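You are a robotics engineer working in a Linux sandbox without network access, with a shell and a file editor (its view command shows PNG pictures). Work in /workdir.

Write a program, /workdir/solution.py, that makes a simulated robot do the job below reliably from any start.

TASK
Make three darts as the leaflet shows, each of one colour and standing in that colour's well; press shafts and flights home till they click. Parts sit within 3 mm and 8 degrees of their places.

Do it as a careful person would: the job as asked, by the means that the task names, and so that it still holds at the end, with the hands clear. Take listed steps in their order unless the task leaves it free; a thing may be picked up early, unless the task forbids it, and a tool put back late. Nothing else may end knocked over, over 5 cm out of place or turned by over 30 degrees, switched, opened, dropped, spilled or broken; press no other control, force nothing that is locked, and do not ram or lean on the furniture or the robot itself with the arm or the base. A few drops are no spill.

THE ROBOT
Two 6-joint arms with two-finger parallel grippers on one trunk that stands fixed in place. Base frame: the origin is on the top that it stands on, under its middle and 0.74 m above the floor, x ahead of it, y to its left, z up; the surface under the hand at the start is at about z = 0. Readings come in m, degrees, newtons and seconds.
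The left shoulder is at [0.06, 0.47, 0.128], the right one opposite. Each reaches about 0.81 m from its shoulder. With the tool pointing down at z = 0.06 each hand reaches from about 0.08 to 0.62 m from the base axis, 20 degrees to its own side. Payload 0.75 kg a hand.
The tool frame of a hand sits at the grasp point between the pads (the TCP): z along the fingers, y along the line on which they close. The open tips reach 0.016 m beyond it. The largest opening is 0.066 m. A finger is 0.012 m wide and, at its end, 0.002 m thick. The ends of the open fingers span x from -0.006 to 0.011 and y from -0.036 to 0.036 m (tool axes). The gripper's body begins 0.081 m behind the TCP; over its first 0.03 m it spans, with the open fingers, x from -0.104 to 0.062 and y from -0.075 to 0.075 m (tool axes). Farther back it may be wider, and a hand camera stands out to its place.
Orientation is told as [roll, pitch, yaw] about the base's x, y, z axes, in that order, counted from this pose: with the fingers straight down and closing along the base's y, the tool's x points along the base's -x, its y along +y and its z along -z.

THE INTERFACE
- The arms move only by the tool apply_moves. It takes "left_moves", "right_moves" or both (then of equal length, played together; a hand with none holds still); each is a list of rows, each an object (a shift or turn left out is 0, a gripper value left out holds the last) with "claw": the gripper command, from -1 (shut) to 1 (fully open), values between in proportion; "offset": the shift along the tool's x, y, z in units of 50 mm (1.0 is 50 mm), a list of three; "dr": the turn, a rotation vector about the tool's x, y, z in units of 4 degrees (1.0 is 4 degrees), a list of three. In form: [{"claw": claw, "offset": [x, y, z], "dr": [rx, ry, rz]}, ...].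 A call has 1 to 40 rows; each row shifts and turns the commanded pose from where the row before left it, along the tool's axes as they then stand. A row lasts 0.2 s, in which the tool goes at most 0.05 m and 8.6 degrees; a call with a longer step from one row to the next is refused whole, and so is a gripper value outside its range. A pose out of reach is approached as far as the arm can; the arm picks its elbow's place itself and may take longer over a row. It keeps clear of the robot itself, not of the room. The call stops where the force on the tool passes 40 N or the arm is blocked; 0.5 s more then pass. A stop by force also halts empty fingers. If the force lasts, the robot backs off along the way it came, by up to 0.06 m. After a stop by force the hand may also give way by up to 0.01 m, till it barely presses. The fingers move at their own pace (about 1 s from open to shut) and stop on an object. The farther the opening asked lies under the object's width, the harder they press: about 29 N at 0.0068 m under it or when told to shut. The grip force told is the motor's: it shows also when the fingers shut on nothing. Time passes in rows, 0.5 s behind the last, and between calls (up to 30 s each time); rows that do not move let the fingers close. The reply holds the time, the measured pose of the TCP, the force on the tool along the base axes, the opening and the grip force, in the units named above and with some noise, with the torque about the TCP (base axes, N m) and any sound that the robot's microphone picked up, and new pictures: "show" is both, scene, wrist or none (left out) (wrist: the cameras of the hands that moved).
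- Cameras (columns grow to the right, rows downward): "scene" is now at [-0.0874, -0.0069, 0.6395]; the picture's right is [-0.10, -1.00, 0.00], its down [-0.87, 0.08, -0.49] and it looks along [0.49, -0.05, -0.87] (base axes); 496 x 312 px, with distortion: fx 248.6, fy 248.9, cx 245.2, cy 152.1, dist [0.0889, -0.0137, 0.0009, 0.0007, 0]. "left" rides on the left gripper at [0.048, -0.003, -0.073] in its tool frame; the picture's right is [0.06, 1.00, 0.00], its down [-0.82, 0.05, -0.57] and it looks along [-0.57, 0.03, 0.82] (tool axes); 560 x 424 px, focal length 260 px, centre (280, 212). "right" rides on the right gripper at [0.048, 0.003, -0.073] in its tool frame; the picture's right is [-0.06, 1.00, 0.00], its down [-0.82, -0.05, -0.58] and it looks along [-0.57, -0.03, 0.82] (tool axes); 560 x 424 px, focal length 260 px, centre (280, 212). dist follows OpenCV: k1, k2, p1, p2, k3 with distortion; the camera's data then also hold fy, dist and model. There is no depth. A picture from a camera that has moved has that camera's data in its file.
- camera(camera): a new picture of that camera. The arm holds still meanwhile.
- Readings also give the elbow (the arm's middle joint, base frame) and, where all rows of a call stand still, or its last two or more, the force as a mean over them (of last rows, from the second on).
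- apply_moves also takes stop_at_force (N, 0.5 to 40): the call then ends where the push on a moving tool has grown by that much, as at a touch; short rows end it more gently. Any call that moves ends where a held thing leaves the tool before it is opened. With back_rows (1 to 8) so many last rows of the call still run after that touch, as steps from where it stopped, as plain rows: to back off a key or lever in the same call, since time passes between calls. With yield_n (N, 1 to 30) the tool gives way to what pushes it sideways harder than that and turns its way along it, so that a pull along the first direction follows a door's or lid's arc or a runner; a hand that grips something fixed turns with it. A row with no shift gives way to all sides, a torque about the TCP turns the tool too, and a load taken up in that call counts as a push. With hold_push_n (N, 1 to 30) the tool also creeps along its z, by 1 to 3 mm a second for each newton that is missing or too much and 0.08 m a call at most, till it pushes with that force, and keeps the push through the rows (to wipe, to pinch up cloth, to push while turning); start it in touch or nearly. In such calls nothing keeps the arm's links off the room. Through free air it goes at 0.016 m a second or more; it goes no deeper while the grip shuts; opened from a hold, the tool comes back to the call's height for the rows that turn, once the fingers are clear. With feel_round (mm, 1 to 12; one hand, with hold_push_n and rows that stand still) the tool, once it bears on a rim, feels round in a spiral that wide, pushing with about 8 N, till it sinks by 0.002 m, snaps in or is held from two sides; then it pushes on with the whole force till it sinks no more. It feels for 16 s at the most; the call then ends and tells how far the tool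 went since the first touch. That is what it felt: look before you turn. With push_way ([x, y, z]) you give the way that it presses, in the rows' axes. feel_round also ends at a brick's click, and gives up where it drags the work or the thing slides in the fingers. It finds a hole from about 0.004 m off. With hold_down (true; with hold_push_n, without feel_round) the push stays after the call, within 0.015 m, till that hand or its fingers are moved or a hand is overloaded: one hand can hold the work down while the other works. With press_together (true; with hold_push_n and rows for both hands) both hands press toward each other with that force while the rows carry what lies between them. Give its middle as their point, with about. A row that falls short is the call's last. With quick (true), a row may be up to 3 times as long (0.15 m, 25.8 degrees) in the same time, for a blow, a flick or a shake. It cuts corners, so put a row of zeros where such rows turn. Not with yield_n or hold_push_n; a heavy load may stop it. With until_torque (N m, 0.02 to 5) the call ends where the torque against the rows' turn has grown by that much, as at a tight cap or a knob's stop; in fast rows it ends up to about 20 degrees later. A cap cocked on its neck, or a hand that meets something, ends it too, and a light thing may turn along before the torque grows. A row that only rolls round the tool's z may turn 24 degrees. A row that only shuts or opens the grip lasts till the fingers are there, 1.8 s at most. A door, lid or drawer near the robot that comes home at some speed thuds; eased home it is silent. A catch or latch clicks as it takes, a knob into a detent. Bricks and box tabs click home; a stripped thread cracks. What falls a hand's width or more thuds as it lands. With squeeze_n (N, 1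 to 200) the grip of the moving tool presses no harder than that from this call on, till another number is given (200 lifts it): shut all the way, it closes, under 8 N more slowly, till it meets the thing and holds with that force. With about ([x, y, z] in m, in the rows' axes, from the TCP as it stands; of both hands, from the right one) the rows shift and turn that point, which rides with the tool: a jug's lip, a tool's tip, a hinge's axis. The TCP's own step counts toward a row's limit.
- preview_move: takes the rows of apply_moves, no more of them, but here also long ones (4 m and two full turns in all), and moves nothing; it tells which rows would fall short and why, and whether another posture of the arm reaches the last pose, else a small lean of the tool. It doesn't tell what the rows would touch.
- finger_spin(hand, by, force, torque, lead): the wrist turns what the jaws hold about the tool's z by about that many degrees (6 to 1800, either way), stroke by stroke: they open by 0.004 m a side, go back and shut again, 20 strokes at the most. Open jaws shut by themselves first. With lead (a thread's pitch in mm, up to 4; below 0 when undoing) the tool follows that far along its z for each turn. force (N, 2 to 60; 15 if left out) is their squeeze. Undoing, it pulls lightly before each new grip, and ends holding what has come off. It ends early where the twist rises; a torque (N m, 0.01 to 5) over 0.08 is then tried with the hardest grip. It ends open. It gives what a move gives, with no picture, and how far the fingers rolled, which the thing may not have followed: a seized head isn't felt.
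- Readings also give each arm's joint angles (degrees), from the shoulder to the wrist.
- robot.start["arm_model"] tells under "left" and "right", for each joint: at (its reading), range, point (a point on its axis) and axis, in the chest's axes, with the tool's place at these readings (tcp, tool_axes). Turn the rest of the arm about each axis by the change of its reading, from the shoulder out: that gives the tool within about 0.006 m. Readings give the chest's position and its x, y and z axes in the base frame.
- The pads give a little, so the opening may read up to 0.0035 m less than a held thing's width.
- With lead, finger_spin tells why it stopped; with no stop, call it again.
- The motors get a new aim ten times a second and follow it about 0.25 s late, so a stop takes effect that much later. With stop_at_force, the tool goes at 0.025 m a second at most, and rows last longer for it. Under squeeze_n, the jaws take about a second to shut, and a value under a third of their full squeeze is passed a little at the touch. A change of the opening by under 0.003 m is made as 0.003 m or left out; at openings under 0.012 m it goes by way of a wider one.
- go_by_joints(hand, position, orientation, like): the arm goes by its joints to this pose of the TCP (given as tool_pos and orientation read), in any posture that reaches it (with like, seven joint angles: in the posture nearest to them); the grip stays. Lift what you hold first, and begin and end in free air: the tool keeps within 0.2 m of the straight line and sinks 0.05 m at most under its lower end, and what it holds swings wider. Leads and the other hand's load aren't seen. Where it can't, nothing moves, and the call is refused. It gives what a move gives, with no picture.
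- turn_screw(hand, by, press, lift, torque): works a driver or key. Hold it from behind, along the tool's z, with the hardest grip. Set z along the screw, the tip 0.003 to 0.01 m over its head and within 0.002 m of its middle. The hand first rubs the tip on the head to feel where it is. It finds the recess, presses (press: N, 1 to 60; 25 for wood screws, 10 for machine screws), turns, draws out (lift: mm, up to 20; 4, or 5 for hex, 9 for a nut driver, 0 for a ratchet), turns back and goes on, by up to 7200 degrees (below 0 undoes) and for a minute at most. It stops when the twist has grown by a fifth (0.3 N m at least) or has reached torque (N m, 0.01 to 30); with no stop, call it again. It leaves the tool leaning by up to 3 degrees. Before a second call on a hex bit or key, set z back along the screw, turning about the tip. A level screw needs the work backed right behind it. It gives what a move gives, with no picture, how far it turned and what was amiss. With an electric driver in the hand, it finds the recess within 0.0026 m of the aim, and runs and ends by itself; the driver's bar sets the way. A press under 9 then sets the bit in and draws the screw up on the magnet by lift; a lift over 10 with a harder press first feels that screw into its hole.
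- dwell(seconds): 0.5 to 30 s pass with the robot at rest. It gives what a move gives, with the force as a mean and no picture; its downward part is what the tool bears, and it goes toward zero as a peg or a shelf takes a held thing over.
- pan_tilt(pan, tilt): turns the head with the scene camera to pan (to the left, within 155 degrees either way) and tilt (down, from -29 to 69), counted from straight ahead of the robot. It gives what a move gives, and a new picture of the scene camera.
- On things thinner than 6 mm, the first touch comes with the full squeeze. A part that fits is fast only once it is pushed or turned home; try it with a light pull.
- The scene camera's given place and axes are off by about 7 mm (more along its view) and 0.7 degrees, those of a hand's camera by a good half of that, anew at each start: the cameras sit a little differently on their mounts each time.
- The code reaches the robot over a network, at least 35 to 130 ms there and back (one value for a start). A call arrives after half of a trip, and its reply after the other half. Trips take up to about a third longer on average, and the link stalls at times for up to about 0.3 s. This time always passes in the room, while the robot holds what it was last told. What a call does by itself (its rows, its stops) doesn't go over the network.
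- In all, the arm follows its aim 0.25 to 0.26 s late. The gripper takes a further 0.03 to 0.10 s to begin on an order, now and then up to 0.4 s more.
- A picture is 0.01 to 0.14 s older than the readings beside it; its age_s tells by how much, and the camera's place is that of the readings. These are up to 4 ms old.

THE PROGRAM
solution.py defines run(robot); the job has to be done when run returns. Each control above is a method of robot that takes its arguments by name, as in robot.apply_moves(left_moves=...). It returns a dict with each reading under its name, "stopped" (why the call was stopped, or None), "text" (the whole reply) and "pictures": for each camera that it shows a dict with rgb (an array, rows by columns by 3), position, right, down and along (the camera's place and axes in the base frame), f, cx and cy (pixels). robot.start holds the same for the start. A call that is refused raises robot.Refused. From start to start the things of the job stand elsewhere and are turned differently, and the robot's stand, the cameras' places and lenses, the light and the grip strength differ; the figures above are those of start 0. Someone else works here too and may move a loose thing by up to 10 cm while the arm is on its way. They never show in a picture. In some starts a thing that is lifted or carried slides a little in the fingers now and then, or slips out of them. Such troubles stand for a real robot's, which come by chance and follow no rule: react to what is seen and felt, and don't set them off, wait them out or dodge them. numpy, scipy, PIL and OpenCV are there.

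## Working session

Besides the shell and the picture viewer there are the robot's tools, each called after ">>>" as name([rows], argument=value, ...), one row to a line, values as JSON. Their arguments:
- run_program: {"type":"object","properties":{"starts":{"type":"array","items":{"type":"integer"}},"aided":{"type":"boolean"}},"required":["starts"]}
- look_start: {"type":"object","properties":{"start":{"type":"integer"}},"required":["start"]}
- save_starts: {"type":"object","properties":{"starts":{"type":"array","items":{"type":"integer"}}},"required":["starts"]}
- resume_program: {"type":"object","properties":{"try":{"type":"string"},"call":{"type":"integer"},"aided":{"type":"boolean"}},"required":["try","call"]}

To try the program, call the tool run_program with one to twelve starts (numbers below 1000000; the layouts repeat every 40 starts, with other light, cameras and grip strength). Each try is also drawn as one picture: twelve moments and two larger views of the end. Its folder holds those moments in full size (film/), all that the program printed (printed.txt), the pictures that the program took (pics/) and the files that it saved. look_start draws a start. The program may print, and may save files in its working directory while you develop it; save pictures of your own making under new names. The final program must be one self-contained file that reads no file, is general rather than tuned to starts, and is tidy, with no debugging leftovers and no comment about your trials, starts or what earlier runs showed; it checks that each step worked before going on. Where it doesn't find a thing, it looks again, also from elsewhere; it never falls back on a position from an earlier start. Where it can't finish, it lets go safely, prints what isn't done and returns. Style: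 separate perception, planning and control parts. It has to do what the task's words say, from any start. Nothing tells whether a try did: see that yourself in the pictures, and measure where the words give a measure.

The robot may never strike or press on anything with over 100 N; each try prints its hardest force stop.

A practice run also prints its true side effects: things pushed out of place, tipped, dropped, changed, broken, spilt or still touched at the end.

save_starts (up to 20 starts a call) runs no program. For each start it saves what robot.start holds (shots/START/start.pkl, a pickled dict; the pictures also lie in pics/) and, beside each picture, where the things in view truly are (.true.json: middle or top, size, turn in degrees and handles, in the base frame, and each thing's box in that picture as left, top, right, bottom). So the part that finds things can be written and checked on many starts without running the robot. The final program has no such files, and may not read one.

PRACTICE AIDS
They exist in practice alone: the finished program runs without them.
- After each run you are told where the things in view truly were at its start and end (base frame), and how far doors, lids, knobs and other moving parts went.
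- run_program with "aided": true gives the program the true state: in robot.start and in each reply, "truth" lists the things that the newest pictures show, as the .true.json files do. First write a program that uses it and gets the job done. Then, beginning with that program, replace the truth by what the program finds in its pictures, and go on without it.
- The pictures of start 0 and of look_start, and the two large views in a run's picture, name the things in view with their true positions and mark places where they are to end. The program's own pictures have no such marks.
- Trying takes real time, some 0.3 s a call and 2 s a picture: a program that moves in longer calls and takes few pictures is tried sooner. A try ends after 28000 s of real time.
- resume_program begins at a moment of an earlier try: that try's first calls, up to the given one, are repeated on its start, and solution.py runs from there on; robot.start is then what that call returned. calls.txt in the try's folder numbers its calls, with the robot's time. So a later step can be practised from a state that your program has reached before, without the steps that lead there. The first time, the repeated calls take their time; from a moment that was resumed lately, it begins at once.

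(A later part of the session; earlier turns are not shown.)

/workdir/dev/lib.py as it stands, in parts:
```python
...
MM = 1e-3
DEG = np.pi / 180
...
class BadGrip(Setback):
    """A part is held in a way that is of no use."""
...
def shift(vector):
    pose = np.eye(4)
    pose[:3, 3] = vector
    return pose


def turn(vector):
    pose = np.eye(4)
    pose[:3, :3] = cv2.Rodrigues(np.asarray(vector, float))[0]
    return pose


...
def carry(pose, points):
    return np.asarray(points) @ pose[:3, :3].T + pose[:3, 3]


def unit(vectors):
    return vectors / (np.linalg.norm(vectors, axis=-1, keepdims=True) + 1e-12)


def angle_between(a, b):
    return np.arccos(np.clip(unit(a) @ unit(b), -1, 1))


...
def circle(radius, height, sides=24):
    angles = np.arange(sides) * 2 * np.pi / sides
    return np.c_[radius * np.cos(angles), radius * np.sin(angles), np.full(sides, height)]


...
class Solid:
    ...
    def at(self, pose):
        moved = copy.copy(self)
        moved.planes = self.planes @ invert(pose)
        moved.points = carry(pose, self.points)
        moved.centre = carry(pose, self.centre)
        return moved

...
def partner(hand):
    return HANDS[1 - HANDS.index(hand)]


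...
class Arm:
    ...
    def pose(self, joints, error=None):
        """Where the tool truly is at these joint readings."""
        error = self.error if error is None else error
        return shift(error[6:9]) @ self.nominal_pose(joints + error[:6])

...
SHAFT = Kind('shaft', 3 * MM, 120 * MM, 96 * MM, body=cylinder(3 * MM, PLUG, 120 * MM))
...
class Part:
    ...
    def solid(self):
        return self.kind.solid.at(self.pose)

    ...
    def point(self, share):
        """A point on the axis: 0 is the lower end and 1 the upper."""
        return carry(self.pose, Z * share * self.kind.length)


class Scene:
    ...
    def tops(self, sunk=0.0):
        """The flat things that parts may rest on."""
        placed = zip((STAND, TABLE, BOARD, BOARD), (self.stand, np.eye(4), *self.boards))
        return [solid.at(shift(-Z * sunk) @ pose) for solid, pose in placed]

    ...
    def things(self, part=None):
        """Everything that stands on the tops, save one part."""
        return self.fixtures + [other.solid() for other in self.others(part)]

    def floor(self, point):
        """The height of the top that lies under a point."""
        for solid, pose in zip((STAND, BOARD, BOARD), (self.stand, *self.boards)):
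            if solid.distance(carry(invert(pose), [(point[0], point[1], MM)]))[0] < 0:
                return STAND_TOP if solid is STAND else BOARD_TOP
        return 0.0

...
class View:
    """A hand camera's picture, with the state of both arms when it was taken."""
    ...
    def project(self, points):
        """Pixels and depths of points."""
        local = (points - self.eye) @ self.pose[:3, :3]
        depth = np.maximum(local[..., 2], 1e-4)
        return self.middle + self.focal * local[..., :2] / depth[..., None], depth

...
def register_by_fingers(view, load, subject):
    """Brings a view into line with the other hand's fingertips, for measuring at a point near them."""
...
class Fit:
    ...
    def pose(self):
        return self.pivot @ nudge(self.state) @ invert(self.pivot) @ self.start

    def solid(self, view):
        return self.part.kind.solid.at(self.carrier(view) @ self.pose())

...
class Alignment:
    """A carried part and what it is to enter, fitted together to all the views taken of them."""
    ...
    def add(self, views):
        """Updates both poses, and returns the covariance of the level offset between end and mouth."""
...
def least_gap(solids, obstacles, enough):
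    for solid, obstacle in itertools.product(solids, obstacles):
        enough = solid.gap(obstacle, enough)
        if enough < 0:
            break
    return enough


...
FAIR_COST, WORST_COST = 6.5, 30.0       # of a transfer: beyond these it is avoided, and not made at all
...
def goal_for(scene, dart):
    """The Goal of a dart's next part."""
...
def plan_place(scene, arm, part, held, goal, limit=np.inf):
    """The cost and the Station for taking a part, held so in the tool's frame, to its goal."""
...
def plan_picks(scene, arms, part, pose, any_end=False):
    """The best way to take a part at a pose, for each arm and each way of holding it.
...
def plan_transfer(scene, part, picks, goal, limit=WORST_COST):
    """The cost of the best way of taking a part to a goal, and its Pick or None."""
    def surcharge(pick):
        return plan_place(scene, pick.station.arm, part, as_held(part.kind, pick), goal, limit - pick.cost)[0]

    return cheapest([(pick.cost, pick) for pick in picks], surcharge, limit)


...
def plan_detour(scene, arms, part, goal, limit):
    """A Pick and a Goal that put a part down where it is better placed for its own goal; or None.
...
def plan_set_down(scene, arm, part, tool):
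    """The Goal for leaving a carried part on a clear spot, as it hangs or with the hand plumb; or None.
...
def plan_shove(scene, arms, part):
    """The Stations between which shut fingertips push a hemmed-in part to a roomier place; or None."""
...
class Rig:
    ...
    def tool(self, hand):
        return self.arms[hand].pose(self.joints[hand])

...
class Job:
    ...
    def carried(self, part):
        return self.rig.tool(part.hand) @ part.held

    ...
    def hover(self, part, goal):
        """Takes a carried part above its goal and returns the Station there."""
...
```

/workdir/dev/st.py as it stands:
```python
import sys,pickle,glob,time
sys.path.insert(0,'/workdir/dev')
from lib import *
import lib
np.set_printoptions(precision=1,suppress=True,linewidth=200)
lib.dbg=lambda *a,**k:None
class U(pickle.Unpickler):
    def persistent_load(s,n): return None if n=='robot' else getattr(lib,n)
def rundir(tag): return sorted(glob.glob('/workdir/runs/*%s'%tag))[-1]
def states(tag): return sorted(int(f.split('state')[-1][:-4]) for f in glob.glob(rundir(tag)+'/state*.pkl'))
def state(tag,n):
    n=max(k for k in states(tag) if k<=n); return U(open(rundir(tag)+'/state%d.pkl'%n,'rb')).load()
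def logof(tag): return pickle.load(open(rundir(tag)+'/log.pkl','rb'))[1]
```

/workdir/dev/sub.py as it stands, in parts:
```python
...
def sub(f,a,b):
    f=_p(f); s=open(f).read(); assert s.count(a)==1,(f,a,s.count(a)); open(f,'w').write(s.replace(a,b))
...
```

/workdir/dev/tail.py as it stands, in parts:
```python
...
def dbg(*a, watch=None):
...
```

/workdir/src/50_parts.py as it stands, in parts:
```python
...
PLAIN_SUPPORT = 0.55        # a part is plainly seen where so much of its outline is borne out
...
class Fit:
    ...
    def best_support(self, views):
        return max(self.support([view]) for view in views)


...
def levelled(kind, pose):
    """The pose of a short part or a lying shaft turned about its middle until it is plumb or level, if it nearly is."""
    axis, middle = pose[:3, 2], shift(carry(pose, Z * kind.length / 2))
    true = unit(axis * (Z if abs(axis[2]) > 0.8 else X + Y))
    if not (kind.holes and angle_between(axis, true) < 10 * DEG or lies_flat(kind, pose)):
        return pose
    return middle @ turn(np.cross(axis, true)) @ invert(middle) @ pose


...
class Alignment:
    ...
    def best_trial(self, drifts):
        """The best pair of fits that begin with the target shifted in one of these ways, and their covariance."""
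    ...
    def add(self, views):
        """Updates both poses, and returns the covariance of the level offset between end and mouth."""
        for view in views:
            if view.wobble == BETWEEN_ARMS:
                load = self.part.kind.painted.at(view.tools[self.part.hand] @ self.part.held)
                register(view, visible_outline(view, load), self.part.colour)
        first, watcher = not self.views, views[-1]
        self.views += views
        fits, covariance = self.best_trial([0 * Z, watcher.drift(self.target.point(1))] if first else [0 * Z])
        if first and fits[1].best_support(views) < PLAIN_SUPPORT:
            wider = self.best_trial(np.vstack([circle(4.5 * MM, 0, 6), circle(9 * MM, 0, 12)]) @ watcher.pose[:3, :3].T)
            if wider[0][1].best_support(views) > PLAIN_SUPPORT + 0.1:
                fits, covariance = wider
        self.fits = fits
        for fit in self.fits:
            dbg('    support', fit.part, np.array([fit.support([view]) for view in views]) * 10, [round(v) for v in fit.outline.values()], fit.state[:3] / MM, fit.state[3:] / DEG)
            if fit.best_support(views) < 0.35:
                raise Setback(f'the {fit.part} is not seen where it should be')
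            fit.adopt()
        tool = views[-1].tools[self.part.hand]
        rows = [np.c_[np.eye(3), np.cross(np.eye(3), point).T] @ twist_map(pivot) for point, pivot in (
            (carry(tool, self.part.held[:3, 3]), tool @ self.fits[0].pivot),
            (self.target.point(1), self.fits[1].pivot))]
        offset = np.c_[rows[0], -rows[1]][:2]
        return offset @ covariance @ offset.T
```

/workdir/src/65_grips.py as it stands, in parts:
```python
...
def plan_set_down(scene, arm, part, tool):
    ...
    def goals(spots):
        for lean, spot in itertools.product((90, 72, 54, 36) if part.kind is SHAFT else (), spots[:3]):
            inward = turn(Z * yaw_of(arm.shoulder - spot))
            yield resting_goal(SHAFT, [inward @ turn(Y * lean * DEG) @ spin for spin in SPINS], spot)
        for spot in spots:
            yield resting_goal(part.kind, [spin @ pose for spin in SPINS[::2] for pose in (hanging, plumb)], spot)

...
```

```bash
cd /workdir/dev; cat > tls2.py <<'E'
from st import *
rng=np.random.default_rng(int(sys.argv[1]))
for tag in sys.argv[2:]:
  S=states(tag)
  for n in S:
    st_=state(tag,n)
    if len(st_)>1 and st_[1].kind is SHAFT: break
  job,p=st_[:2]; sc=job.scene; goal=goal_for(sc,p.colour); t=time.time()
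  arm=job.arms[p.hand]; g=plan_set_down(sc,arm,p,job.rig.tool(p.hand))
  c,stn=plan_place(sc,arm,p,p.held,g)
  print(tag,'tilt %.0f'%(angle_between(Z,-p.held[:3,2])/DEG),'lean %.0f'%(angle_between(Z,(stn.tool@p.held)[:3,2])/DEG),'cost %.1f'%c,round(time.time()-t,1),end=' | ')
  p.hand=None; out=[]
  while len(out)<8:
    x,y,yaw=rng.uniform(.15,.42),rng.uniform(-.1,.35),rng.uniform(0,360)*DEG
    mid=np.array([x,y,sc.floor((x,y))+SHAFT.radius])
    p.pose=shift(mid)@turn(Z*yaw)@turn(Y*90*DEG)@shift(-Z*SHAFT.length/2)
    if least_gap([p.solid().at(shift(Z*MM))],sc.things(p)+sc.tops(),.5*MM)<.5*MM: continue
    b=plan_picks(sc,job.arms,p,p.pose); c=plan_transfer(sc,p,b,goal)[0]
    d=plan_detour(sc,job.arms,p,goal,min(c-1.5,WORST_COST)) if c>FAIR_COST else None
    out.append('D%.0f'%d[0].cost if d else '%.0f'%c if c<np.inf else 'any' if plan_picks(sc,job.arms,p,p.pose,any_end=True) else 'shove' if plan_shove(sc,job.arms,p) else 'NONE')
  print(*out,flush=True)
E
(timeout 500 ./py tls2.py 1 060_start1050 058_start2009 058_start2013 058_start2028 058_start2045 > ../tmp/s1.txt 2>&1 &); cat > tcap.py <<'E'
# capture range of the first Alignment.add
from st import *
import copy
def first_views(tag,n0,log,job,part):
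    for i in range(n0,len(log)):
        name,k,r=log[i]
        if k.get('show') and 'left_moves' in k and 'right_moves' in k:
            return [View(r,h,job.arms,job.rig.gains[h]) for h in (part.hand,partner(part.hand))]
rng=np.random.default_rng(0)
for tag in sys.argv[1:]:
    S=states(tag); log=logof(tag); res={}
    for n in S:
        s=state(tag,n)
        if len(s)==1: continue
        job,part,goal,_=s; sc=job.scene
        views=first_views(tag,n-1,log,job,part)
        register_by_fingers(views[1],part.kind.painted.at(job.carried(part)),job.carried(part)[:3,3])
        T=goal.target; pose0=T.pose.copy(); held0=part.held.copy()
        for d in (0,5,8,11,25):
            v=unit(rng.normal(size=3)*(1,1,.5 if d<20 else 0))*d*MM
            T.pose=shift(v)@pose0; part.held=held0.copy(); V=[copy.copy(w) for w in views]
            al=Alignment(part,T,sc)
            try:
                al.add(V); e=np.linalg.norm(V[1].project(T.point(1))[0]-V[1].project(carry(pose0,Z*T.kind.length))[0])*V[1].project(T.point(1))[1]/V[1].focal/MM
                r='o' if e<2.5 else 'x'
            except Setback: r='.'
            res[d]=res.get(d,'')+r
    print(tag[-7:],*['%d:%s'%kv for kv in res.items()],flush=True)
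E
timeout 500 ./py tcap.py 060_start1050 058_start2009 058_start2082; cat ../tmp/s1.txt
```

```text
art1050 0:oooooooooooo 5:oooooxxoooox 8:ooooooxxooxx 11:xoooxxxxoxox 25:oo....xxxxxx
art2009 0:oooooooooooo 5:oooooooooooo 8:oooooxooooxo 11:ooxoxoooxxoo 25:..o...xxoxxx
art2082 0:oooooooooooo 5:ooooxooxoxoo 8:ooooxooxxoox 11:xooooooxooxx 25:......x.x...
060_start1050 tilt 34 lean 54 cost 1.1 0.5 | 3 9 D0 9 8 8 8 3
058_start2009 tilt 35 lean 54 cost 1.1 0.2 | 8 D2 shove 8 8 8 D0 D2
058_start2013 tilt 24 lean 54 cost 1.8 0.3 | 8 D0 8 8 8 D2 8 D3
058_start2028 tilt 24 lean 54 cost 1.0 0.4 | D2 D0 5 D2 8 D0 8 8
058_start2045 tilt 23 lean 54 cost 2.1 0.2 | D2 8 8 9 NONE 8 9 D0
```

```bash
cd /workdir/dev; sed -i 's/^rng=np.random.default_rng(0)/import os\nlib.PLAIN_SUPPORT=float(os.environ.get("PS",lib.PLAIN_SUPPORT))\nrng=np.random.default_rng(0)/; s/r=.o. if e<2.5 else .x./r="o" if e<2.5 else "%d"%min(e\/3,9)/' tcap.py; (PS=0 timeout 500 ./py tcap.py 060_start1050 058_start2009 058_start2082 > ../tmp/s1.txt 2>&1 &) ; timeout 500 ./py tcap.py 060_start1050 058_start2009 058_start2082; echo old; cat ../tmp/s1.txt
```

```text
art1050 0:oooooooooooo 5:ooooo01oooo0 8:oooooo11oo11 11:0ooo2212o2o1 25:oo....213113
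art2009 0:oooooooooooo 5:oooooooooooo 8:ooooo1oooo1o 11:oo0o2ooo11oo 25:..o...24o315
art2082 0:oooooooooooo 5:oooo0oo1o1oo 8:oooo1oo11oo2 11:1oooooo0oo12 25:......1.2...
old
art1050 0:oooooooooooo 5:ooooo01oooo0 8:ooooo211oo11 11:0.o.2212o2o1 25:......213.1.
art2009 0:oooooooooooo 5:oooooooooooo 8:ooo.o1oooo1o 11:oo.222.o11o. 25:......2.8...
art2082 0:oooooooooooo 5:o.oo0oo1o1oo 8:ooo42oo11oo2 11:14.o3oo0oo12 25:........2...
```

```bash
cd /workdir; cat > tmp/e.py <<'E'
from sub import *
f='src/50_parts.py'
sub(f,'''        if first and fits[1].best_support(views) < PLAIN_SUPPORT:
            wider = self.best_trial(np.vstack([circle(4.5 * MM, 0, 6), circle(9 * MM, 0, 12)]) @ watcher.pose[:3, :3].T)
''','''        if first and self.target.kind is not SHAFT and fits[1].best_support(views) < PLAIN_SUPPORT:
            around = np.vstack([circle(4.5 * MM, 0, 6), circle(9 * MM, 0, 12)])
            wider = self.best_trial(around @ watcher.pose[:3, :3].T)
            dbg('    WIDER', fits[1].best_support(views), wider[0][1].best_support(views))
''')
sub(f,'''"""The pose of a short part or a lying shaft turned about its middle until it is plumb or level, if it nearly is."""''',
'''"""The pose of a short part or lying shaft turned about its middle until it is plumb or level, if it nearly is."""''')
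f='src/65_grips.py'
sub(f,"itertools.product((90, 72, 54, 36) if part.kind is SHAFT else (), spots[:3])","itertools.product(range(90, 35, -9) if part.kind is SHAFT else (), spots[:3])")
E
PYTHONPATH=dev dev/py tmp/e.py; dev/py dev/final.py tmp/check.py; cp dev/tail.py dev/tail_lay.py; cat >> dev/tail_lay.py <<'E'
_forced = set()
_line_up = Job.line_up
def _lu(self, part, goal, shunned):
    if part.kind is SHAFT and part.colour not in _forced:
        _forced.add(part.colour); self.hover(part, goal); raise BadGrip('forced')
    return _line_up(self, part, goal, shunned)
Job.line_up = _lu
E
dev/build.sh sol dev/tail_lay.py
```

```text
undefined set()
2817 lines
```

>>> run_program(starts=[290,281,283], aided=true)

```text
start 290: the program ran to its end; ended at 1066 s after 679 calls; force stops 0; side effects: none; picture: runs/061_start290/film.png
truly, at the start (base frame, m): dart stand middle [0.28, -0.041, 0.016], turned -88.0 degrees; red dart nose middle [0.448, 0.319, 0.023], turned 153.0 degrees; brass collar middle [0.419, -0.494, 0.006], turned -126.0 degrees; blue dart nose middle [0.201, -0.063, 0.014], turned 55.0 degrees; brass collar middle [0.459, -0.431, 0.006], turned -69.0 degrees; green dart nose middle [0.335, 0.376, 0.014], turned 179.0 degrees; brass collar middle [0.388, -0.449, 0.006], turned 163.0 degrees; red dart shaft middle [0.38, 0.173, 0.071], turned -90.0 degrees; red dart flight middle [0.372, -0.14, 0.014], turned 147.0 degrees; blue dart shaft middle [0.38, 0.303, 0.071], turned -90.0 degrees; blue dart flight middle [0.194, -0.295, 0.023], turned -29.0 degrees; green dart shaft middle [0.38, 0.238, 0.071], turned -90.0 degrees; green dart flight middle [0.211, -0.386, 0.023], turned -149.0 degrees; dart leaflet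 middle [0.566, -0.028, 0.133], turned -90.0 degrees; shaft board middle [0.32, 0.238, 0.017], turned -90.0 degrees; flight board middle [0.32, -0.293, 0.011], turned -90.0 degrees
truly, at the end (base frame, m): dart stand middle [0.28, -0.041, 0.016], turned -88.0 degrees; red dart nose middle [0.278, 0.033, 0.036], turned 170.0 degrees; brass collar middle [0.281, -0.04, 0.056], turned 92.0 degrees; blue dart nose middle [0.28, -0.04, 0.036], turned 56.0 degrees; brass collar middle [0.282, -0.116, 0.056], turned -10.0 degrees; green dart nose middle [0.282, -0.116, 0.036], turned -138.0 degrees; brass collar middle [0.278, 0.033, 0.056], turned -153.0 degrees; red dart shaft middle [0.278, 0.033, 0.096], turned 104.0 degrees; red dart flight middle [0.28, 0.03, 0.166], turned 33.0 degrees; blue dart shaft middle [0.28, -0.04, 0.096], turned -91.0 degrees; blue dart flight middle [0.285, -0.039, 0.166], turned 106.0 degrees; green dart shaft middle [0.282, -0.116, 0.096], turned 16.0 degrees; green dart flight middle [0.286, -0.113, 0.166], turned 125.0 degrees; flight board middle [0.32, -0.293, 0.011], turned -90.0 degrees; shaft board middle [0.319, 0.238, 0.017], turned -90.0 degrees; dart leaflet middle [0.566, -0.028, 0.133], turned -90.0 degrees
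Setback with the green dart: forced.
Setback with the blue dart: forced.
Setback with the red dart: forced.
All three darts are made.

start 281: the program ran to its end; ended at 1387 s after 923 calls; force stops 0; side effects: none; picture: runs/061_start281/film.png
truly, at the start (base frame, m): dart stand middle [0.279, -0.038, 0.016], turned -89.0 degrees; red dart nose middle [0.157, -0.13, 0.014], turned -27.0 degrees; blue dart nose middle [0.299, 0.401, 0.014], turned 172.0 degrees; brass collar middle [0.371, -0.143, 0.006], turned 67.0 degrees; green dart nose middle [0.339, 0.192, 0.023], turned -129.0 degrees; red dart shaft middle [0.38, 0.173, 0.071], turned -90.0 degrees; red dart flight middle [0.462, -0.36, 0.023], turned -8.0 degrees; blue dart shaft middle [0.38, 0.303, 0.071], turned -90.0 degrees; blue dart flight middle [0.178, -0.204, 0.023], turned 4.0 degrees; green dart shaft middle [0.38, 0.238, 0.071], turned -90.0 degrees; green dart flight middle [0.172, -0.385, 0.023], turned 173.0 degrees; shaft board middle [0.32, 0.238, 0.017], turned -90.0 degrees; flight board middle [0.32, -0.293, 0.011], turned -90.0 degrees; dart leaflet middle [0.566, -0.028, 0.133], turned -90.0 degrees
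truly, at the end (base frame, m): dart stand middle [0.279, -0.038, 0.016], turned -89.0 degrees; red dart nose middle [0.279, 0.037, 0.036], turned 124.0 degrees; blue dart nose middle [0.279, -0.039, 0.036], turned 22.0 degrees; brass collar middle [0.281, -0.113, 0.056], turned 80.0 degrees; green dart nose middle [0.281, -0.113, 0.036], turned 156.0 degrees; brass collar middle [0.28, -0.039, 0.056], turned -33.0 degrees; red dart shaft middle [0.276, 0.038, 0.096], turned -105.0 degrees; red dart flight middle [0.275, 0.043, 0.166], turned 143.0 degrees; blue dart shaft middle [0.279, -0.039, 0.096], turned 46.0 degrees; blue dart flight middle [0.279, -0.034, 0.166], turned -176.0 degrees; green dart shaft middle [0.281, -0.113, 0.096], turned -45.0 degrees; green dart flight middle [0.285, -0.111, 0.166], turned 115.0 degrees; flight board middle [0.32, -0.293, 0.011], turned -90.0 degrees; shaft board middle [0.319, 0.238, 0.017], turned -90.0 degrees; dart leaflet middle [0.566, -0.028, 0.133], turned -90.0 degrees
Setback with the green dart: forced.
Setback with the blue dart: forced.
Setback with the red dart: forced.
Setback with the red dart: the red shaft is not found.
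Setback with the red dart: the red shaft is not found.
Setback with the red dart: the red shaft is not where it was.
Setback with the red dart: the red shaft is not found.
Setback with the red dart: the red shaft calls for another grip.
Setback with the red dart: the red shaft calls for another grip.
Not done: the red shaft was not heard to click.
Not done: the red flight was not heard to click.

start 283: the program ran to its end; ended at 1163 s after 742 calls; force stops 0; side effects: none; picture: runs/061_start283/film.png
truly, at the start (base frame, m): dart stand middle [0.289, -0.007, 0.016], turned -96.0 degrees; red dart nose middle [0.177, 0.062, 0.014], turned -142.0 degrees; brass collar middle [0.168, -0.198, 0.007], turned 87.0 degrees; blue dart nose middle [0.207, 0.328, 0.023], turned 43.0 degrees; brass collar middle [0.2, -0.004, 0.006], turned -104.0 degrees; green dart nose middle [0.169, 0.249, 0.009], turned 81.0 degrees; brass collar middle [0.226, -0.309, 0.015], turned 120.0 degrees; red dart shaft middle [0.396, 0.187, 0.071], turned -90.0 degrees; red dart flight middle [0.183, -0.34, 0.012], turned 35.0 degrees; blue dart shaft middle [0.397, 0.317, 0.071], turned -90.0 degrees; blue dart flight middle [0.346, -0.24, 0.023], turned 47.0 degrees; green dart shaft middle [0.397, 0.252, 0.071], turned -90.0 degrees; green dart flight middle [0.412, 0.029, 0.014], turned -71.0 degrees; flight board middle [0.335, -0.279, 0.011], turned -90.0 degrees; dart leaflet middle [0.582, -0.014, 0.133], turned -90.0 degrees; shaft board middle [0.336, 0.253, 0.017], turned -90.0 degrees
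truly, at the end (base frame, m): dart stand middle [0.289, -0.007, 0.016], turned -96.0 degrees; red dart nose middle [0.297, 0.067, 0.036], turned -142.0 degrees; brass collar middle [0.281, -0.082, 0.056], turned -138.0 degrees; blue dart nose middle [0.289, -0.008, 0.036], turned 178.0 degrees; green dart nose middle [0.281, -0.082, 0.036], turned -162.0 degrees; brass collar middle [0.289, -0.008, 0.056], turned 120.0 degrees; red dart shaft middle [0.297, 0.067, 0.096], turned 44.0 degrees; red dart flight middle [0.302, 0.067, 0.166], turned 91.0 degrees; blue dart shaft middle [0.289, -0.008, 0.096], turned 134.0 degrees; blue dart flight middle [0.293, -0.005, 0.166], turned 131.0 degrees; green dart shaft middle [0.281, -0.082, 0.096], turned 46.0 degrees; green dart flight middle [0.283, -0.078, 0.166], turned 156.0 degrees; flight board middle [0.335, -0.279, 0.011], turned -90.0 degrees; shaft board middle [0.336, 0.252, 0.017], turned -90.0 degrees; dart leaflet middle [0.582, -0.014, 0.133], turned -90.0 degrees
Setback with the green dart: forced.
Setback with the blue dart: forced.
Setback with the red dart: forced.
All three darts are made.
```

```bash
cd /workdir; T=runs/061_start281/trace.txt; n=$(grep -n "SETBACK red shaft forced" $T | cut -d: -f1); sed -n "$n,\$p" $T | grep -v "travel\|settle\|saved\|register\|held " | cut -c1-190 | head -110
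```

```text
 334 520.3 SETBACK red shaft forced 
 343 533.2   stand 82.04 0.47
 353 544.2   search red shaft [271.7 175.   33.5] 1 False None
 356 549.4   search red shaft [271.7 175.   33.5] 2 False None
 359 554.2   search red shaft [271.7 175.   33.5] 3 False None
 417 622.3   stand 74.82 0.22
 417 622.3   borne out [0.72, 0.97, 0.85]
 417 622.3   survey [282.3 -36.2   0. ] ['red shaft']
 417 622.3 SETBACK red shaft the red shaft is not found 
 422 636.4   search red shaft [271.7 175.   33.5] 1 False None
 425 640.6   search red shaft [271.7 175.   33.5] 2 [252.6 117.9   3. ] None
 483 710.2   stand 75.16 0.26
 483 710.2   borne out [0.72, 0.97, 0.85]
 483 710.2   survey [282.5 -36.1   0. ] ['red shaft']
 483 710.2 SETBACK red shaft the red shaft is not found 
 488 724.2   search red shaft [252.6 117.9  25. ] 1 False None
 491 729.6   search red shaft [252.6 117.9  25. ] 2 False None
 494 734.4   search red shaft [252.6 117.9  25. ] 3 [302.4  70.7   3.7] None
 497 739.3   inspect red shaft False
 497 739.3 SETBACK red shaft the red shaft is not where it was 
 502 743.7   search red shaft [302.4  70.7  57. ] 1 False None
 505 747.1   search red shaft [302.4  70.7  57. ] 2 False None
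 508 753.9   search red shaft [302.4  70.7  57. ] 3 False None
 566 820.6   stand 75.29 0.06
 566 820.6   borne out [0.72, 0.97, 0.85]
 566 820.6   survey [282.3 -35.9   0. ] ['red shaft']
 566 820.6 SETBACK red shaft the red shaft is not found 
 571 835.6   search red shaft [302.4  70.7  57. ] 1 False None
 574 841.5   search red shaft [302.4  70.7  57. ] 2 [269.6  92.7  34.1] None
 577 844.4   inspect red shaft (array([ 0. ,  1. , -0.2]), -0.6) | err [  1.7 -25.1   8.6] t76
 580 849.3   inspect red shaft (array([ 0. ,  1. , -0.2]), -1.2) | err [  1.8 -24.5   8.2] t76
 583 856.1   inspect red shaft (array([ 0. ,  1. , -0.2]), -1.7999999999999998) | err [  1.8 -24.2   8.2] t76
 583 856.1 red shaft by left cost 5.3 tilt 64.00
 587 862.9   reach True moved 5.6 turned 0.1 [ 8.6  0.8 44.2]
 587 862.9 SETBACK red shaft the red shaft calls for another grip 
 589 864.6 red shaft by left cost 5.9 tilt 54.00
 593 867.5   reach True moved 5.6 turned 0.0 [ 8.8 -0.  41.2]
 593 867.5 SETBACK red shaft the red shaft calls for another grip 
 595 869.1 red shaft by left cost 6.8 tilt 64.00
 599 878.2   reach True moved 2.0 turned 0.2 [ 2.7 -0.  44.7]
 604 885.7   reach True moved 1.1 turned 0.1 [-0.6  0.1  0.8] | err [  2.  -12.5   5.7] t76
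 605 886.9   grip 4.60 33.00 purchase 16.62
 611 900.2    purchase 15.88
 611 900.2     support red shaft [2.  9.7] [18, 71] [-0.2  0.  -0.4] [-0.  -0.1 -0.1]
 611 900.2     support red nose [0.  9.1] [20] [ 0.8 -0.2 -0.1] [ 0.9  0.9 -0. ]
 611 900.2   line up [-1.   0.3 30.3] lean 0.4 sd [0.2 2.2] | err [  3.    2.1 -11.7] t180 | err [ 3.   2.7 -0. ] t0 REL [  0.   -0.6 -11.7]
 615 907.1     support red shaft [2.5 9.8] [18, 71, 18, 83] [-0.2 -0.  -0.5] [-0.1 -0.1 -0.3]
 615 907.1     support red nose [0.  8.7] [35, 35] [ 1.3 -0.3 -0.1] [ 0.2 -1.1 -0. ]
 615 907.1   line up [0.  0.2 8.7] lean 0.4 sd [0.1 1.8] | err [  3.1   2.7 -11.3] t179 | err [ 2.9  2.7 -0. ] t0 REL [  0.1  -0.1 -11.3]
 618 916.4     support red shaft [2.5 9.4] [18, 71, 18, 83, 18, 69] [-0.5  0.  -0.7] [-0.2 -0.3 -0.6]
 618 916.4     support red nose [0.  8.7] [19, 19, 27] [ 0.3  0.1 -0.6] [ 0.1  0.7 -0. ]
 618 916.4   line up [-1.8  1.2  6.8] lean 1.1 sd [0.2 0.3] | err [  2.7   2.8 -11.7] t179 | err [ 2.3  3.2 -0.5] t0 REL [  0.4  -0.4 -11.2]
 625 928.3     support red shaft [2.5 9.7] [18, 71, 18, 83, 18, 69, 18, 67] [-0.5  0.1 -0.6] [-0.2 -0.3 -0.6]
 625 928.3     support red nose [0.  8.4] [34, 34, 27, 27] [ 0.9  0.1 -0.4] [ 0.3 -1.1 -0. ]
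 625 928.3   line up [-0.4 -0.3  7.5] lean 0.2 sd [0.1 0.2] | err [  3.1   2.8 -11.9] t180 | err [ 2.6  3.1 -0.4] t0 REL [  0.6  -0.3 -11.5]
 625 928.3    in [-0.4 -0.3  7.5] [-0.6, -1.7, 4.3] 33.20 None
 626 930.3    in [ 0.2 -0.3 -4.3] [-0.1, 0.2, 3.4] 32.90 None
 627 931.3    in [ 0.2 -0.3 -7.9] [-0.5, 0.2, 2.9] 33.20 None
 628 932.3    in [  0.6   0.  -11.9] [0.7, -1.4, 2.6] 32.70 None
 629 933.3    in [  0.7   0.2 -15.6] [0.3, -0.8, 3.5] 32.50 None
 630 934.1    in [  1.3  -0.2 -17.6] [0.8, -0.9, 2.6] 33.70 None
 631 934.9    in [  1.2   0.  -20.7] [0.7, -1.0, 3.7] 33.00 None
 631 934.9    in [  1.2   0.  -20.7] [0.7, -1.0, 3.7] 33.00 None
 632 935.7    in [ -0.7   0.8 -24.4] [0.0, -1.1, 4.2] 32.90 None
 634 937.3     support red shaft [5.7 8.1] [31, 64] [ 0.2 -0.  -0.4] [-0.   0.2 -0.1]
 634 937.3     support red nose [0.  7.2] [17] [-0.9 -0.3 -0.3] [ 0.7 -2.7  0. ]
 634 937.3   entered? [ -0.4  -0.8 -12.9] | err [ 2.   1.4 -0.6] t180 | err [ 2.   1.6 -0.7] t3 REL [-0.  -0.2  0.1]
 634 937.3    in [ -0.4  -0.8 -12.9] [-3.5, 3.4, -0.4] 33.20 None
 634 937.3    in [ -0.4  -0.8 -12.9] [-3.5, 3.4, -0.4] 33.20 None
 635 938.7    in [ -0.1  -0.3 -14. ] [-1.0, -0.2, 1.5] 32.80 None
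 636 939.7    in [  0.6  -0.9 -14.2] [1.6, -0.1, 5.5] 33.30 None
 637 940.5    in [  0.8  -1.  -14.5] [0.8, -2.7, 7.0] 33.10 None
 638 941.3    in [  0.3  -0.4 -14.4] [3.7, -4.3, 8.8] 32.80 None
 639 942.1    in [ -0.4   0.3 -14.7] [4.3, -4.8, 10.5] 32.40 None
 640 942.9    in [ -0.8   0.6 -14.8] [4.1, -4.3, 14.1] 32.80 None
 641 943.8    in [ -1.    0.9 -15. ] [0.2, -1.8, 15.9] 33.10 None
 642 944.6    in [ -1.3   1.  -15. ] [-0.2, 1.3, 19.7] 32.90 None
 643 945.4    in [ -1.1   1.1 -15.1] [-1.9, 3.3, 22.4] 32.50 None
 644 946.2    in [ -1.3   1.1 -15.2] [-2.6, 3.2, 24.1] 33.50 None
 645 947.2    in [ -1.2   0.2 -15.5] [-1.5, 3.0, 27.0] 32.50 None
 646 948.0    in [ -1.4   1.1 -16.4] [-2.5, 4.0, 27.9] 32.60 None
 647 948.8    in [ -1.    1.3 -19.5] [-1.4, 3.2, 29.5] 32.90 None
 648 949.6    in [ -1.    0.6 -21.2] [0.1, -0.1, 30.2] 33.10 None
 649 950.5    in [ -1.8   1.4 -25.7] [0.4, -0.5, 29.4] 32.90 None
 651 952.2     support red shaft [5.2 9.6] [29, 51] [-0.7 -0.   0.2] [ 0.  -0.1  0.1]
 651 952.2     support red nose [0.  7.2] [20] [ 0.4 -0.3  0.2] [ 0.6  1.  -0. ]
 651 952.2   entered? [ -0.7  -0.2 -27.9] | err [  2.3   2.  -13.7] t180 | err [1.7 2.2 0.2] t0 REL [  0.6  -0.2 -13.9]
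 651 952.2    in [ -0.7  -0.2 -27.9] [0.0, 0.7, -0.3] 32.60 None
 651 952.2    in [ -0.7  -0.2 -27.9] [0.0, 0.7, -0.3] 32.60 None
 653 954.4     support red shaft [5.5 9.5] [29, 51] [ 0.1 -0.  -0.7] [-0.1  0.4 -0.2]
 653 954.4     support red nose [0.  7.3] [19] [ 0.4 -0.9 -0.2] [ 0.9 -0.7  0. ]
 653 954.4   entered? [ -0.6  -0.3 -27.7] | err [  2.5   2.  -13.3] t180 | err [1.6 1.7 0.4] t0 REL [  0.9   0.3 -13.7]
 653 954.4    in [ -0.6  -0.3 -27.7] [-0.1, -0.3, -1.4] 32.90 None
 657 958.8   placed red shaft red 2 [8.  8.4] NOCLICK | err [1.5 1.5 0.4] t180 | err [1.6 1.7 0.4] t0 REL [-0.2 -0.2 -0. ]
 657 958.8 brass collar by right cost 1.7 tilt 44.00
 661 978.2   reach True moved 0.5 turned 0.0 [ 1.7  3.6 44.4]
 666 985.7   reach True moved 0.8 turned 0.0 [-0.2  0.3 -2. ] | err [ 3.4  1.9 -0.5] t0
 670 992.1   reach True moved 0.2 turned 0.0 [-0.2 -0.  -0.8] | err [ 3.5  1.8 -0.3] t0
 671 993.6   grip 13.50 32.90 purchase 8.06
 677 1004.9    purchase 7.81
 677 1004.9     support brass collar [8.7 7.9] [21, 13] [-0.  -0.  -0.1] [ 0.2  0.1 -0.1]
 677 1004.9     support green shaft [9.6 9.8] [51, 82] [-1.1 -2.1 -1.2] [ 0.1  0.1 -0. ]
 677 1004.9   line up [ 1.6 -0.1 29.6] lean 1.5 sd [0.1 0.2] | err [ 2.1  2.4 -0.1] t1 | err [ 2.5  2.6 -1. ] t0 REL [-0.4 -0.1  0.9]
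 681 1011.5     support brass collar [8.3 5.8] [21, 14, 21, 14] [-0. -0. -0.] [ 0.1  0.6 -0.1]
 681 1011.5     support green shaft [9.7 9.8] [51, 82, 72, 82] [-1.1 -2.1 -1.2] [0.  0.1 0. ]
 681 1011.5   line up [-0.2 -0.2  4.3] lean 0.5 sd [0.1 0.2] | err [ 2.4  2.4 -0.4] t1 | err [ 2.6  2.6 -0.9] t0 REL [-0.2 -0.2  0.6]
 681 1011.5    in [-0.2 -0.2  4.3] [3.5, 1.8, 2.1] 33.10 None
 682 1013.1    in [ 0.  -0.2 -3.1] [1.0, 0.9, 3.0] 33.20 None
 683 1014.1    in [ 0.7  0.1 -6.4] [1.1, 1.5, 2.2] 32.50 None
 685 1016.6    in [  1.   -0.4 -12.2] [0.6, 1.3, 3.1] 4.90 None
```

```bash
cd /workdir/dev; cat > tr5.py <<'E'
from st import *
log=logof(sys.argv[1]); last=None
for i,(n,k,r) in enumerate(log):
    for t in (r.get('truth',[]) if k.get('show') else []):
        if t['name']==sys.argv[2]:
            c=np.array(t['centre'])
            if last is None or np.linalg.norm(c-last)>.004: print(i+1,c*1000,t.get('yaw'),t.get('tilt'))
            last=c
E
./py tr5.py 061_start281 "red dart shaft"; grep -h "WIDER" ../runs/061_*/trace.txt
```

```text
5 [380. 173.  71.] -90.0 0
340 [276.  38. 157.] -74.0 2
353 [268. 111.  26.] -42.0 76
611 [278.  37. 152.] -104.0 180
615 [279.  36. 130.] -103.0 179
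634 [278.  37.  97.] -103.0 180
```

```bash
cd /workdir; sed -n 141,362p src/50_parts.py; sed -n 325,352p <(grep -v "register\|held " runs/061_start281/trace.txt) | head -0; grep -n "red shaft by\|^ 3[34][0-9] " runs/061_start281/trace.txt | grep -v "register\|held " | cut -c1-150 | head -24
```

```text
            fit.state = state[6 * i:6 * i + 6].copy()
        for fit, view, edges, rows, offsets in sightings:
            fit.outline[view] += edges.weights.sum()
            fit.matched[view] += edges.weights @ (edges.found & (np.abs(offsets - rows @ step) < 1.2))
    return covariance[:poses, :poses]


def silhouette(view, solid, corner, shape):
    """The pixels that a solid covers in a window of the picture."""
    mask = np.zeros(shape, np.uint8)
    for corners in solid.pieces():
        pixels = np.clip(view.project(corners)[0] - corner, -2000, 2000)
        cv2.fillConvexPoly(mask, cv2.convexHull((pixels * 8).round().astype(np.int32)), 1, shift=3)
    return mask.astype(bool)


def resting_turns(kind):
    """The ways in which a kind of part may be turned when it rests on a level top: a flight, on one fin or two."""
    yaws = np.arange(0, 180 if kind is COLLAR else 360, 5 if kind is SHAFT else 15) * DEG
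    standing = [turn(Z * spin) for spin in kind.spins]
    lying = [turn(Y * (85 if kind is FLIGHT else 90) * DEG) @ turned for turned in standing[::2]]
    return ([turn(Z * yaw) @ turned for yaw in yaws for turned in lying]
            + standing + [turn(Y * np.pi)] * (kind is NOSE))


def poses_for_blob(view, blob, kind, scene):
    """Resting poses of a kind of part that would look like a blob: the likeliest, standing and lying."""
    corner = blob.min(0) - 25
    patch = np.zeros(np.ptp(blob, axis=0)[::-1] + 51, bool)
    patch[tuple((blob - corner).T[::-1])] = True
    rated = []
    for turned in resting_turns(kind):
        solid = kind.painted.at(turned)
        middle = carry(turned, Z * (0.44 * kind.length if kind is FLIGHT else kind.painted.centre[2]))
        for floor in (0.0, BOARD_TOP, STAND_TOP):
            place = view.at_height(blob.mean(0), floor + middle[2] - solid.points[:, 2].min())
            if any(scene.floor(place + aside * 6 * MM) == floor for aside in (X, Y, -X, -Y)):
                covered = silhouette(view, solid.at(shift(place - middle)), corner, patch.shape)
                rated.append(((covered & patch).sum() / (covered | patch).sum(), floor,
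                              shift(place - middle) @ turned))
    chosen = defaultdict(list)
    for overlap, floor, pose in sorted(rated, key=lambda entry: -entry[0]):
        alike = chosen[floor, abs(pose[2, 2]) > 0.9]
        if overlap > 0.3 and len(alike) < 4 and all(np.abs(pose - other)[:3, :3].max() > 0.6 for other in alike):
            alike.append(pose)
    slides = np.arange(-24, 25, 8) * MM if kind is SHAFT else (0,)
    return [pose @ shift(Z * slide) for poses in chosen.values() for pose in poses for slide in slides]


def is_explained(view, blob, colour, scene):
    """Whether a blob shows something known, or something beyond the working area."""
    points = np.array([view.at_height(pixel, -MM) for pixel in blob[::len(blob) // 12]])
    known = [scene.leaflet] + [part.solid() for part in scene.others() if part.colour == colour]
    if colour in COLOURS:
        known.append(RING.at(scene.stand @ shift(WELL_PLACES[colour])))
    covered = np.any([solid.blocks(view.eye, points, 2 * MM) for solid in known + TRUNK + view.hands], axis=0)
    outside = (np.abs(points[:, :2] - (0.3, 0)) > (0.42, 0.64)).any(1)
    size = np.ptp(blob, axis=0).max() / view.focal * np.linalg.norm(points.mean(0) - view.eye)
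    return (covered | outside).mean() > 0.6 or not 6 * MM < size < 0.2


def hole_evidence(part, pose, views, scene):
    """How well the pictures agree that the part's ends are dark just where it has holes.

    Only near views count: from afar a shaded face looks like a hole.
    """
    kind, evidence = part.kind, 0.0
    hiders = scene.things(part) + scene.tops(sunk=MM)
    for view, end in itertools.product(views, (0, 1) if kind.holes else ()):
        face = pose @ shift(Z * end * kind.length)
        sight = view.eye - face[:3, 3]
        size = view.focal * kind.radius * (2 * end - 1) * (face[:3, 2] @ sight) / (sight @ sight)
        if size < 4:
            continue
        points = carry(face, np.vstack([circle(1.2 * MM, 0, 12), circle(0.68 * kind.radius, 0, 12)]))
        pixels = view.project(points)[0]
        hidden = np.any([solid.blocks(view.eye, points, MM) for solid in hiders + view.hands], axis=0)
        shown = (view.frames(pixels) & ~hidden).reshape(2, 12)
        if (shown.sum(1) > 3).all():
            middle, rim = np.log(view.sample(pixels.reshape(2, 12, 2)).mean(2) + 6)
            darkness = np.quantile(rim[shown[1]], 0.3) - middle[shown[0]].mean()
            evidence += min(size - 3, 8) * np.clip(darkness - 0.15, -0.15, 0.15) * (1 if end in kind.holes else -1)
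    return evidence


def plug_evidence(part, pose, views, scene):
    """How well the pictures agree that a shaft's colour ends in a dark plug at its lower end alone."""
    evidence, hiders = 0.0, scene.things(part)
    for view, (along, sign) in itertools.product(views, ((PLUG / 2, 1), (SHAFT.length + PLUG / 2, -1))):
        middle = carry(pose, Z * along)
        points = middle + np.outer((0, 8 * MM, -8 * MM), unit(np.cross(pose[:3, 2], middle - view.eye)))
        pixels = view.project(points)[0]
        hidden = any(solid.blocks(view.eye, points).any() for solid in hiders + view.hands)
        if view.frames(pixels).all() and not hidden:
            rgb = view.sample(pixels[None])[0]
            plug, *sides = np.log(rgb.mean(1) + 6)
            coloured = likeness(part.colour, rgb[0]) > 0.5
            evidence += -0.6 if coloured else 3 * sign * np.clip(min(sides) - plug - 0.2, -0.2, 0.2)
    return evidence


def end_evidence(part, pose, views, scene):
    """How well the pictures agree with a pose as to which end is which."""
    return (plug_evidence if part.kind is SHAFT else hole_evidence)(part, pose, views, scene)


def rating(fit, scene):
    return sum(fit.matched.values()) * fit.support() + 8 * end_evidence(fit.part, fit.pose(), list(fit.outline), scene)


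def is_convincing(fit):
    """Whether two views, or one near one, show most of a fitted outline."""
    good = [fit.matched[view] for view in fit.outline if fit.support([view]) > 0.5]
    return fit.support() > 0.5 and (len(good) > 1 or sum(good) > 14)


def is_sunk(fit, scene):
    """Whether a fitted pose reaches into the top that it should rest on."""
    solid = fit.part.kind.solid.at(fit.pose())
    return solid.points[:, 2].min() < min(map(scene.floor, solid.pieces()[0][::12])) - 4 * MM


def seat_fits(part, seat):
    """Fits for a part that is in its seat or, if it is a nose, cocked there."""
    leans = [0 * Z, *circle(18 * DEG, 0, 6)] if part.kind is NOSE else [0 * Z]
    lean = (3 if part.kind is NOSE else 1) * DEG
    spread = np.array([2 * MM, 2 * MM, 3 * MM, lean, lean, 15 * DEG if part.kind is FLIGHT else 1e-6])
    return [Fit(part, seat @ turn(lean) @ turn(Z * spin), shift(seat[:3, 3]), spread)
            for lean in leans for spin in part.kind.spins]


def is_seated(pose, seat):
    return (np.linalg.norm((pose - seat)[:3, 3] * (1, 1, 0.7)) < 4 * MM
            and angle_between(pose[:3, 2], Z) < 9 * DEG)


def find_parts(scene, views):
    """Looks in the views for the missing parts: in the rack, in a seat where they were last, or anywhere."""
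    def accept(fits, source=None, expected=None):
        for fit in fits:
            if source:
                refine([fit], [source], scene, (4, 3))
            if not source or fit.support() > 0.35:
                refine([fit], views, scene)
        best = max((fit for fit in fits if not (source and is_sunk(fit, scene))),
                   key=lambda fit: rating(fit, scene) * (FAVOUR if fit is expected else 1), default=None)
        found = best is not None and is_convincing(best)
        if found:
            best.adopt()
            if best.part.kind is NOSE and hole_evidence(best.part, best.pose(), views, scene) < -PLAIN_EVIDENCE:
                best.part.pose = end_over_end(NOSE, best.pose())
        return found

    for part, dart in itertools.product(scene.missing(), COLOURS):
        if part.pose is None and part.colour in (dart, 'brass') and scene.wanted(dart) is part.kind:
            seat = scene.seat(dart)
            if part.last is not None and np.linalg.norm((part.last - seat[:3, 3])[:2]) < 30 * MM:
                fits = seat_fits(part, seat)
                if accept(fits, expected=fits[0]) and is_seated(part.pose, seat):
                    part.dart, part.pose = dart, seat @ turn(Z * yaw_of((invert(seat) @ part.pose)[:, 0]))
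    for part in scene.missing():
        if part.kind is SHAFT:
            accept([resting_fit(part, scene.boards[0] @ shift(hole), 1.5 * MM) for hole in RACK_HOLES])
    for colour in (*COLOURS, 'brass'):
        blobs = [(view, blob) for view in views for blob in view.blobs(colour)
                 if view.frames(blob, 1).all()]
        for view, blob in sorted(blobs, key=lambda entry: -len(entry[1])):
            missing = {part.kind: part for part in scene.missing() if part.colour == colour}
            if missing and not is_explained(view, blob, colour, scene):
                accept([resting_fit(part, pose) for part in missing.values()
                        for pose in poses_for_blob(view, blob, part.kind, scene)], view)


def confirm(part, views, scene):
    """Refines a resting part's pose by new views: True if they show it there, False if not, else None."""
    fit = resting_fit(part, part.pose)
    refine([fit], views, scene)
    if sum(fit.outline.values()) < 8:
        return None
    if fit.support() < 0.4:
        return False
    refine([fit], part.views + views, scene, (3, 2))
    if fit.support(views) < 0.4:
        return False
    fit.adopt()
    return True


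def is_gone(part, views, scene):
    """Whether some of the views should show a resting part, and none of them does."""
    fit = resting_fit(part, part.pose)
    refine([fit], views, scene)
    supports = [fit.support([view]) for view in views if fit.outline[view] > 8]
    return bool(supports) and max(supports) < 0.45


def grip_pivot(part):
    """The point where the pads hold a carried part, in the tool's frame."""
    return shift(carry(part.held, Z * (part.kind.lowest_grip + 6 * MM)) * (1, 0, 1))


def slipped(part, slide, swing, spin):
    """A carried part's pose in the tool's frame after sliding, swinging and rolling between the pads."""
    pivot = grip_pivot(part)
    return shift(slide) @ pivot @ turn(Y * swing) @ invert(pivot) @ part.held @ turn(Z * spin)


def held_fit(part, held):
    """A fit for a carried part that sits about so in the tool's frame."""
    pivot = shift(carry(held @ invert(part.held), grip_pivot(part)[:3, 3]))
    spread = np.array([2 * MM, 0.3 * MM, 2 * MM, 0.7 * DEG, 4 * DEG, 0.7 * DEG])
    if part.kind is FLIGHT:
        pivot[:3, :3] = held[:3, :3] @ turn(Z * (yaw_of(held[1, :2]) - 90 * DEG))[:3, :3]
        spread[5] = 10 * DEG
    return Fit(part, held, pivot, spread, part.hand)


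class Patch:
    """Where a view surely shows a carried part's colour near the fingers, and where it surely does not."""

    def __init__(self, view, part, scene):
        self.view, self.part, self.tool = view, part, view.tools[part.hand]
255: 323 503.8 red shaft by left cost 0.3 tilt 0.00
259: 330 516.0   reach True moved 0.2 turned 0.1 [ 0.  -0.8 -0.4] | err [ 2.8  3.5 -1.1] t0
260: 331 517.3   grip 4.60 32.90 purchase 24.25
261: 333 518.5   travel left 1 [-63.7  27.7  58.    1.8  95.4   0.4] 22.00
262: 334 520.3 SETBACK red shaft forced 
263: 338 523.0   travel right 2 [31.7 28.1 75.4 38.9 93.4 -5.9] 22.00
264: 341 527.2   travel right 2 [ 72.5  -3.4 116.2  14.8  41.   74.5] 22.00
265: 343 533.2   stand 82.04 0.47
266: 344 533.2   travel left 1 [-56.5   3.2 100.1   3.   77.6   7. ] 22.00
267: 347 538.7    settle [ 0.6 -0.5 -0.6]
380: 583 856.1 red shaft by left cost 5.3 tilt 64.00
385: 589 864.6 red shaft by left cost 5.9 tilt 54.00
390: 595 869.1 red shaft by left cost 6.8 tilt 64.00
```

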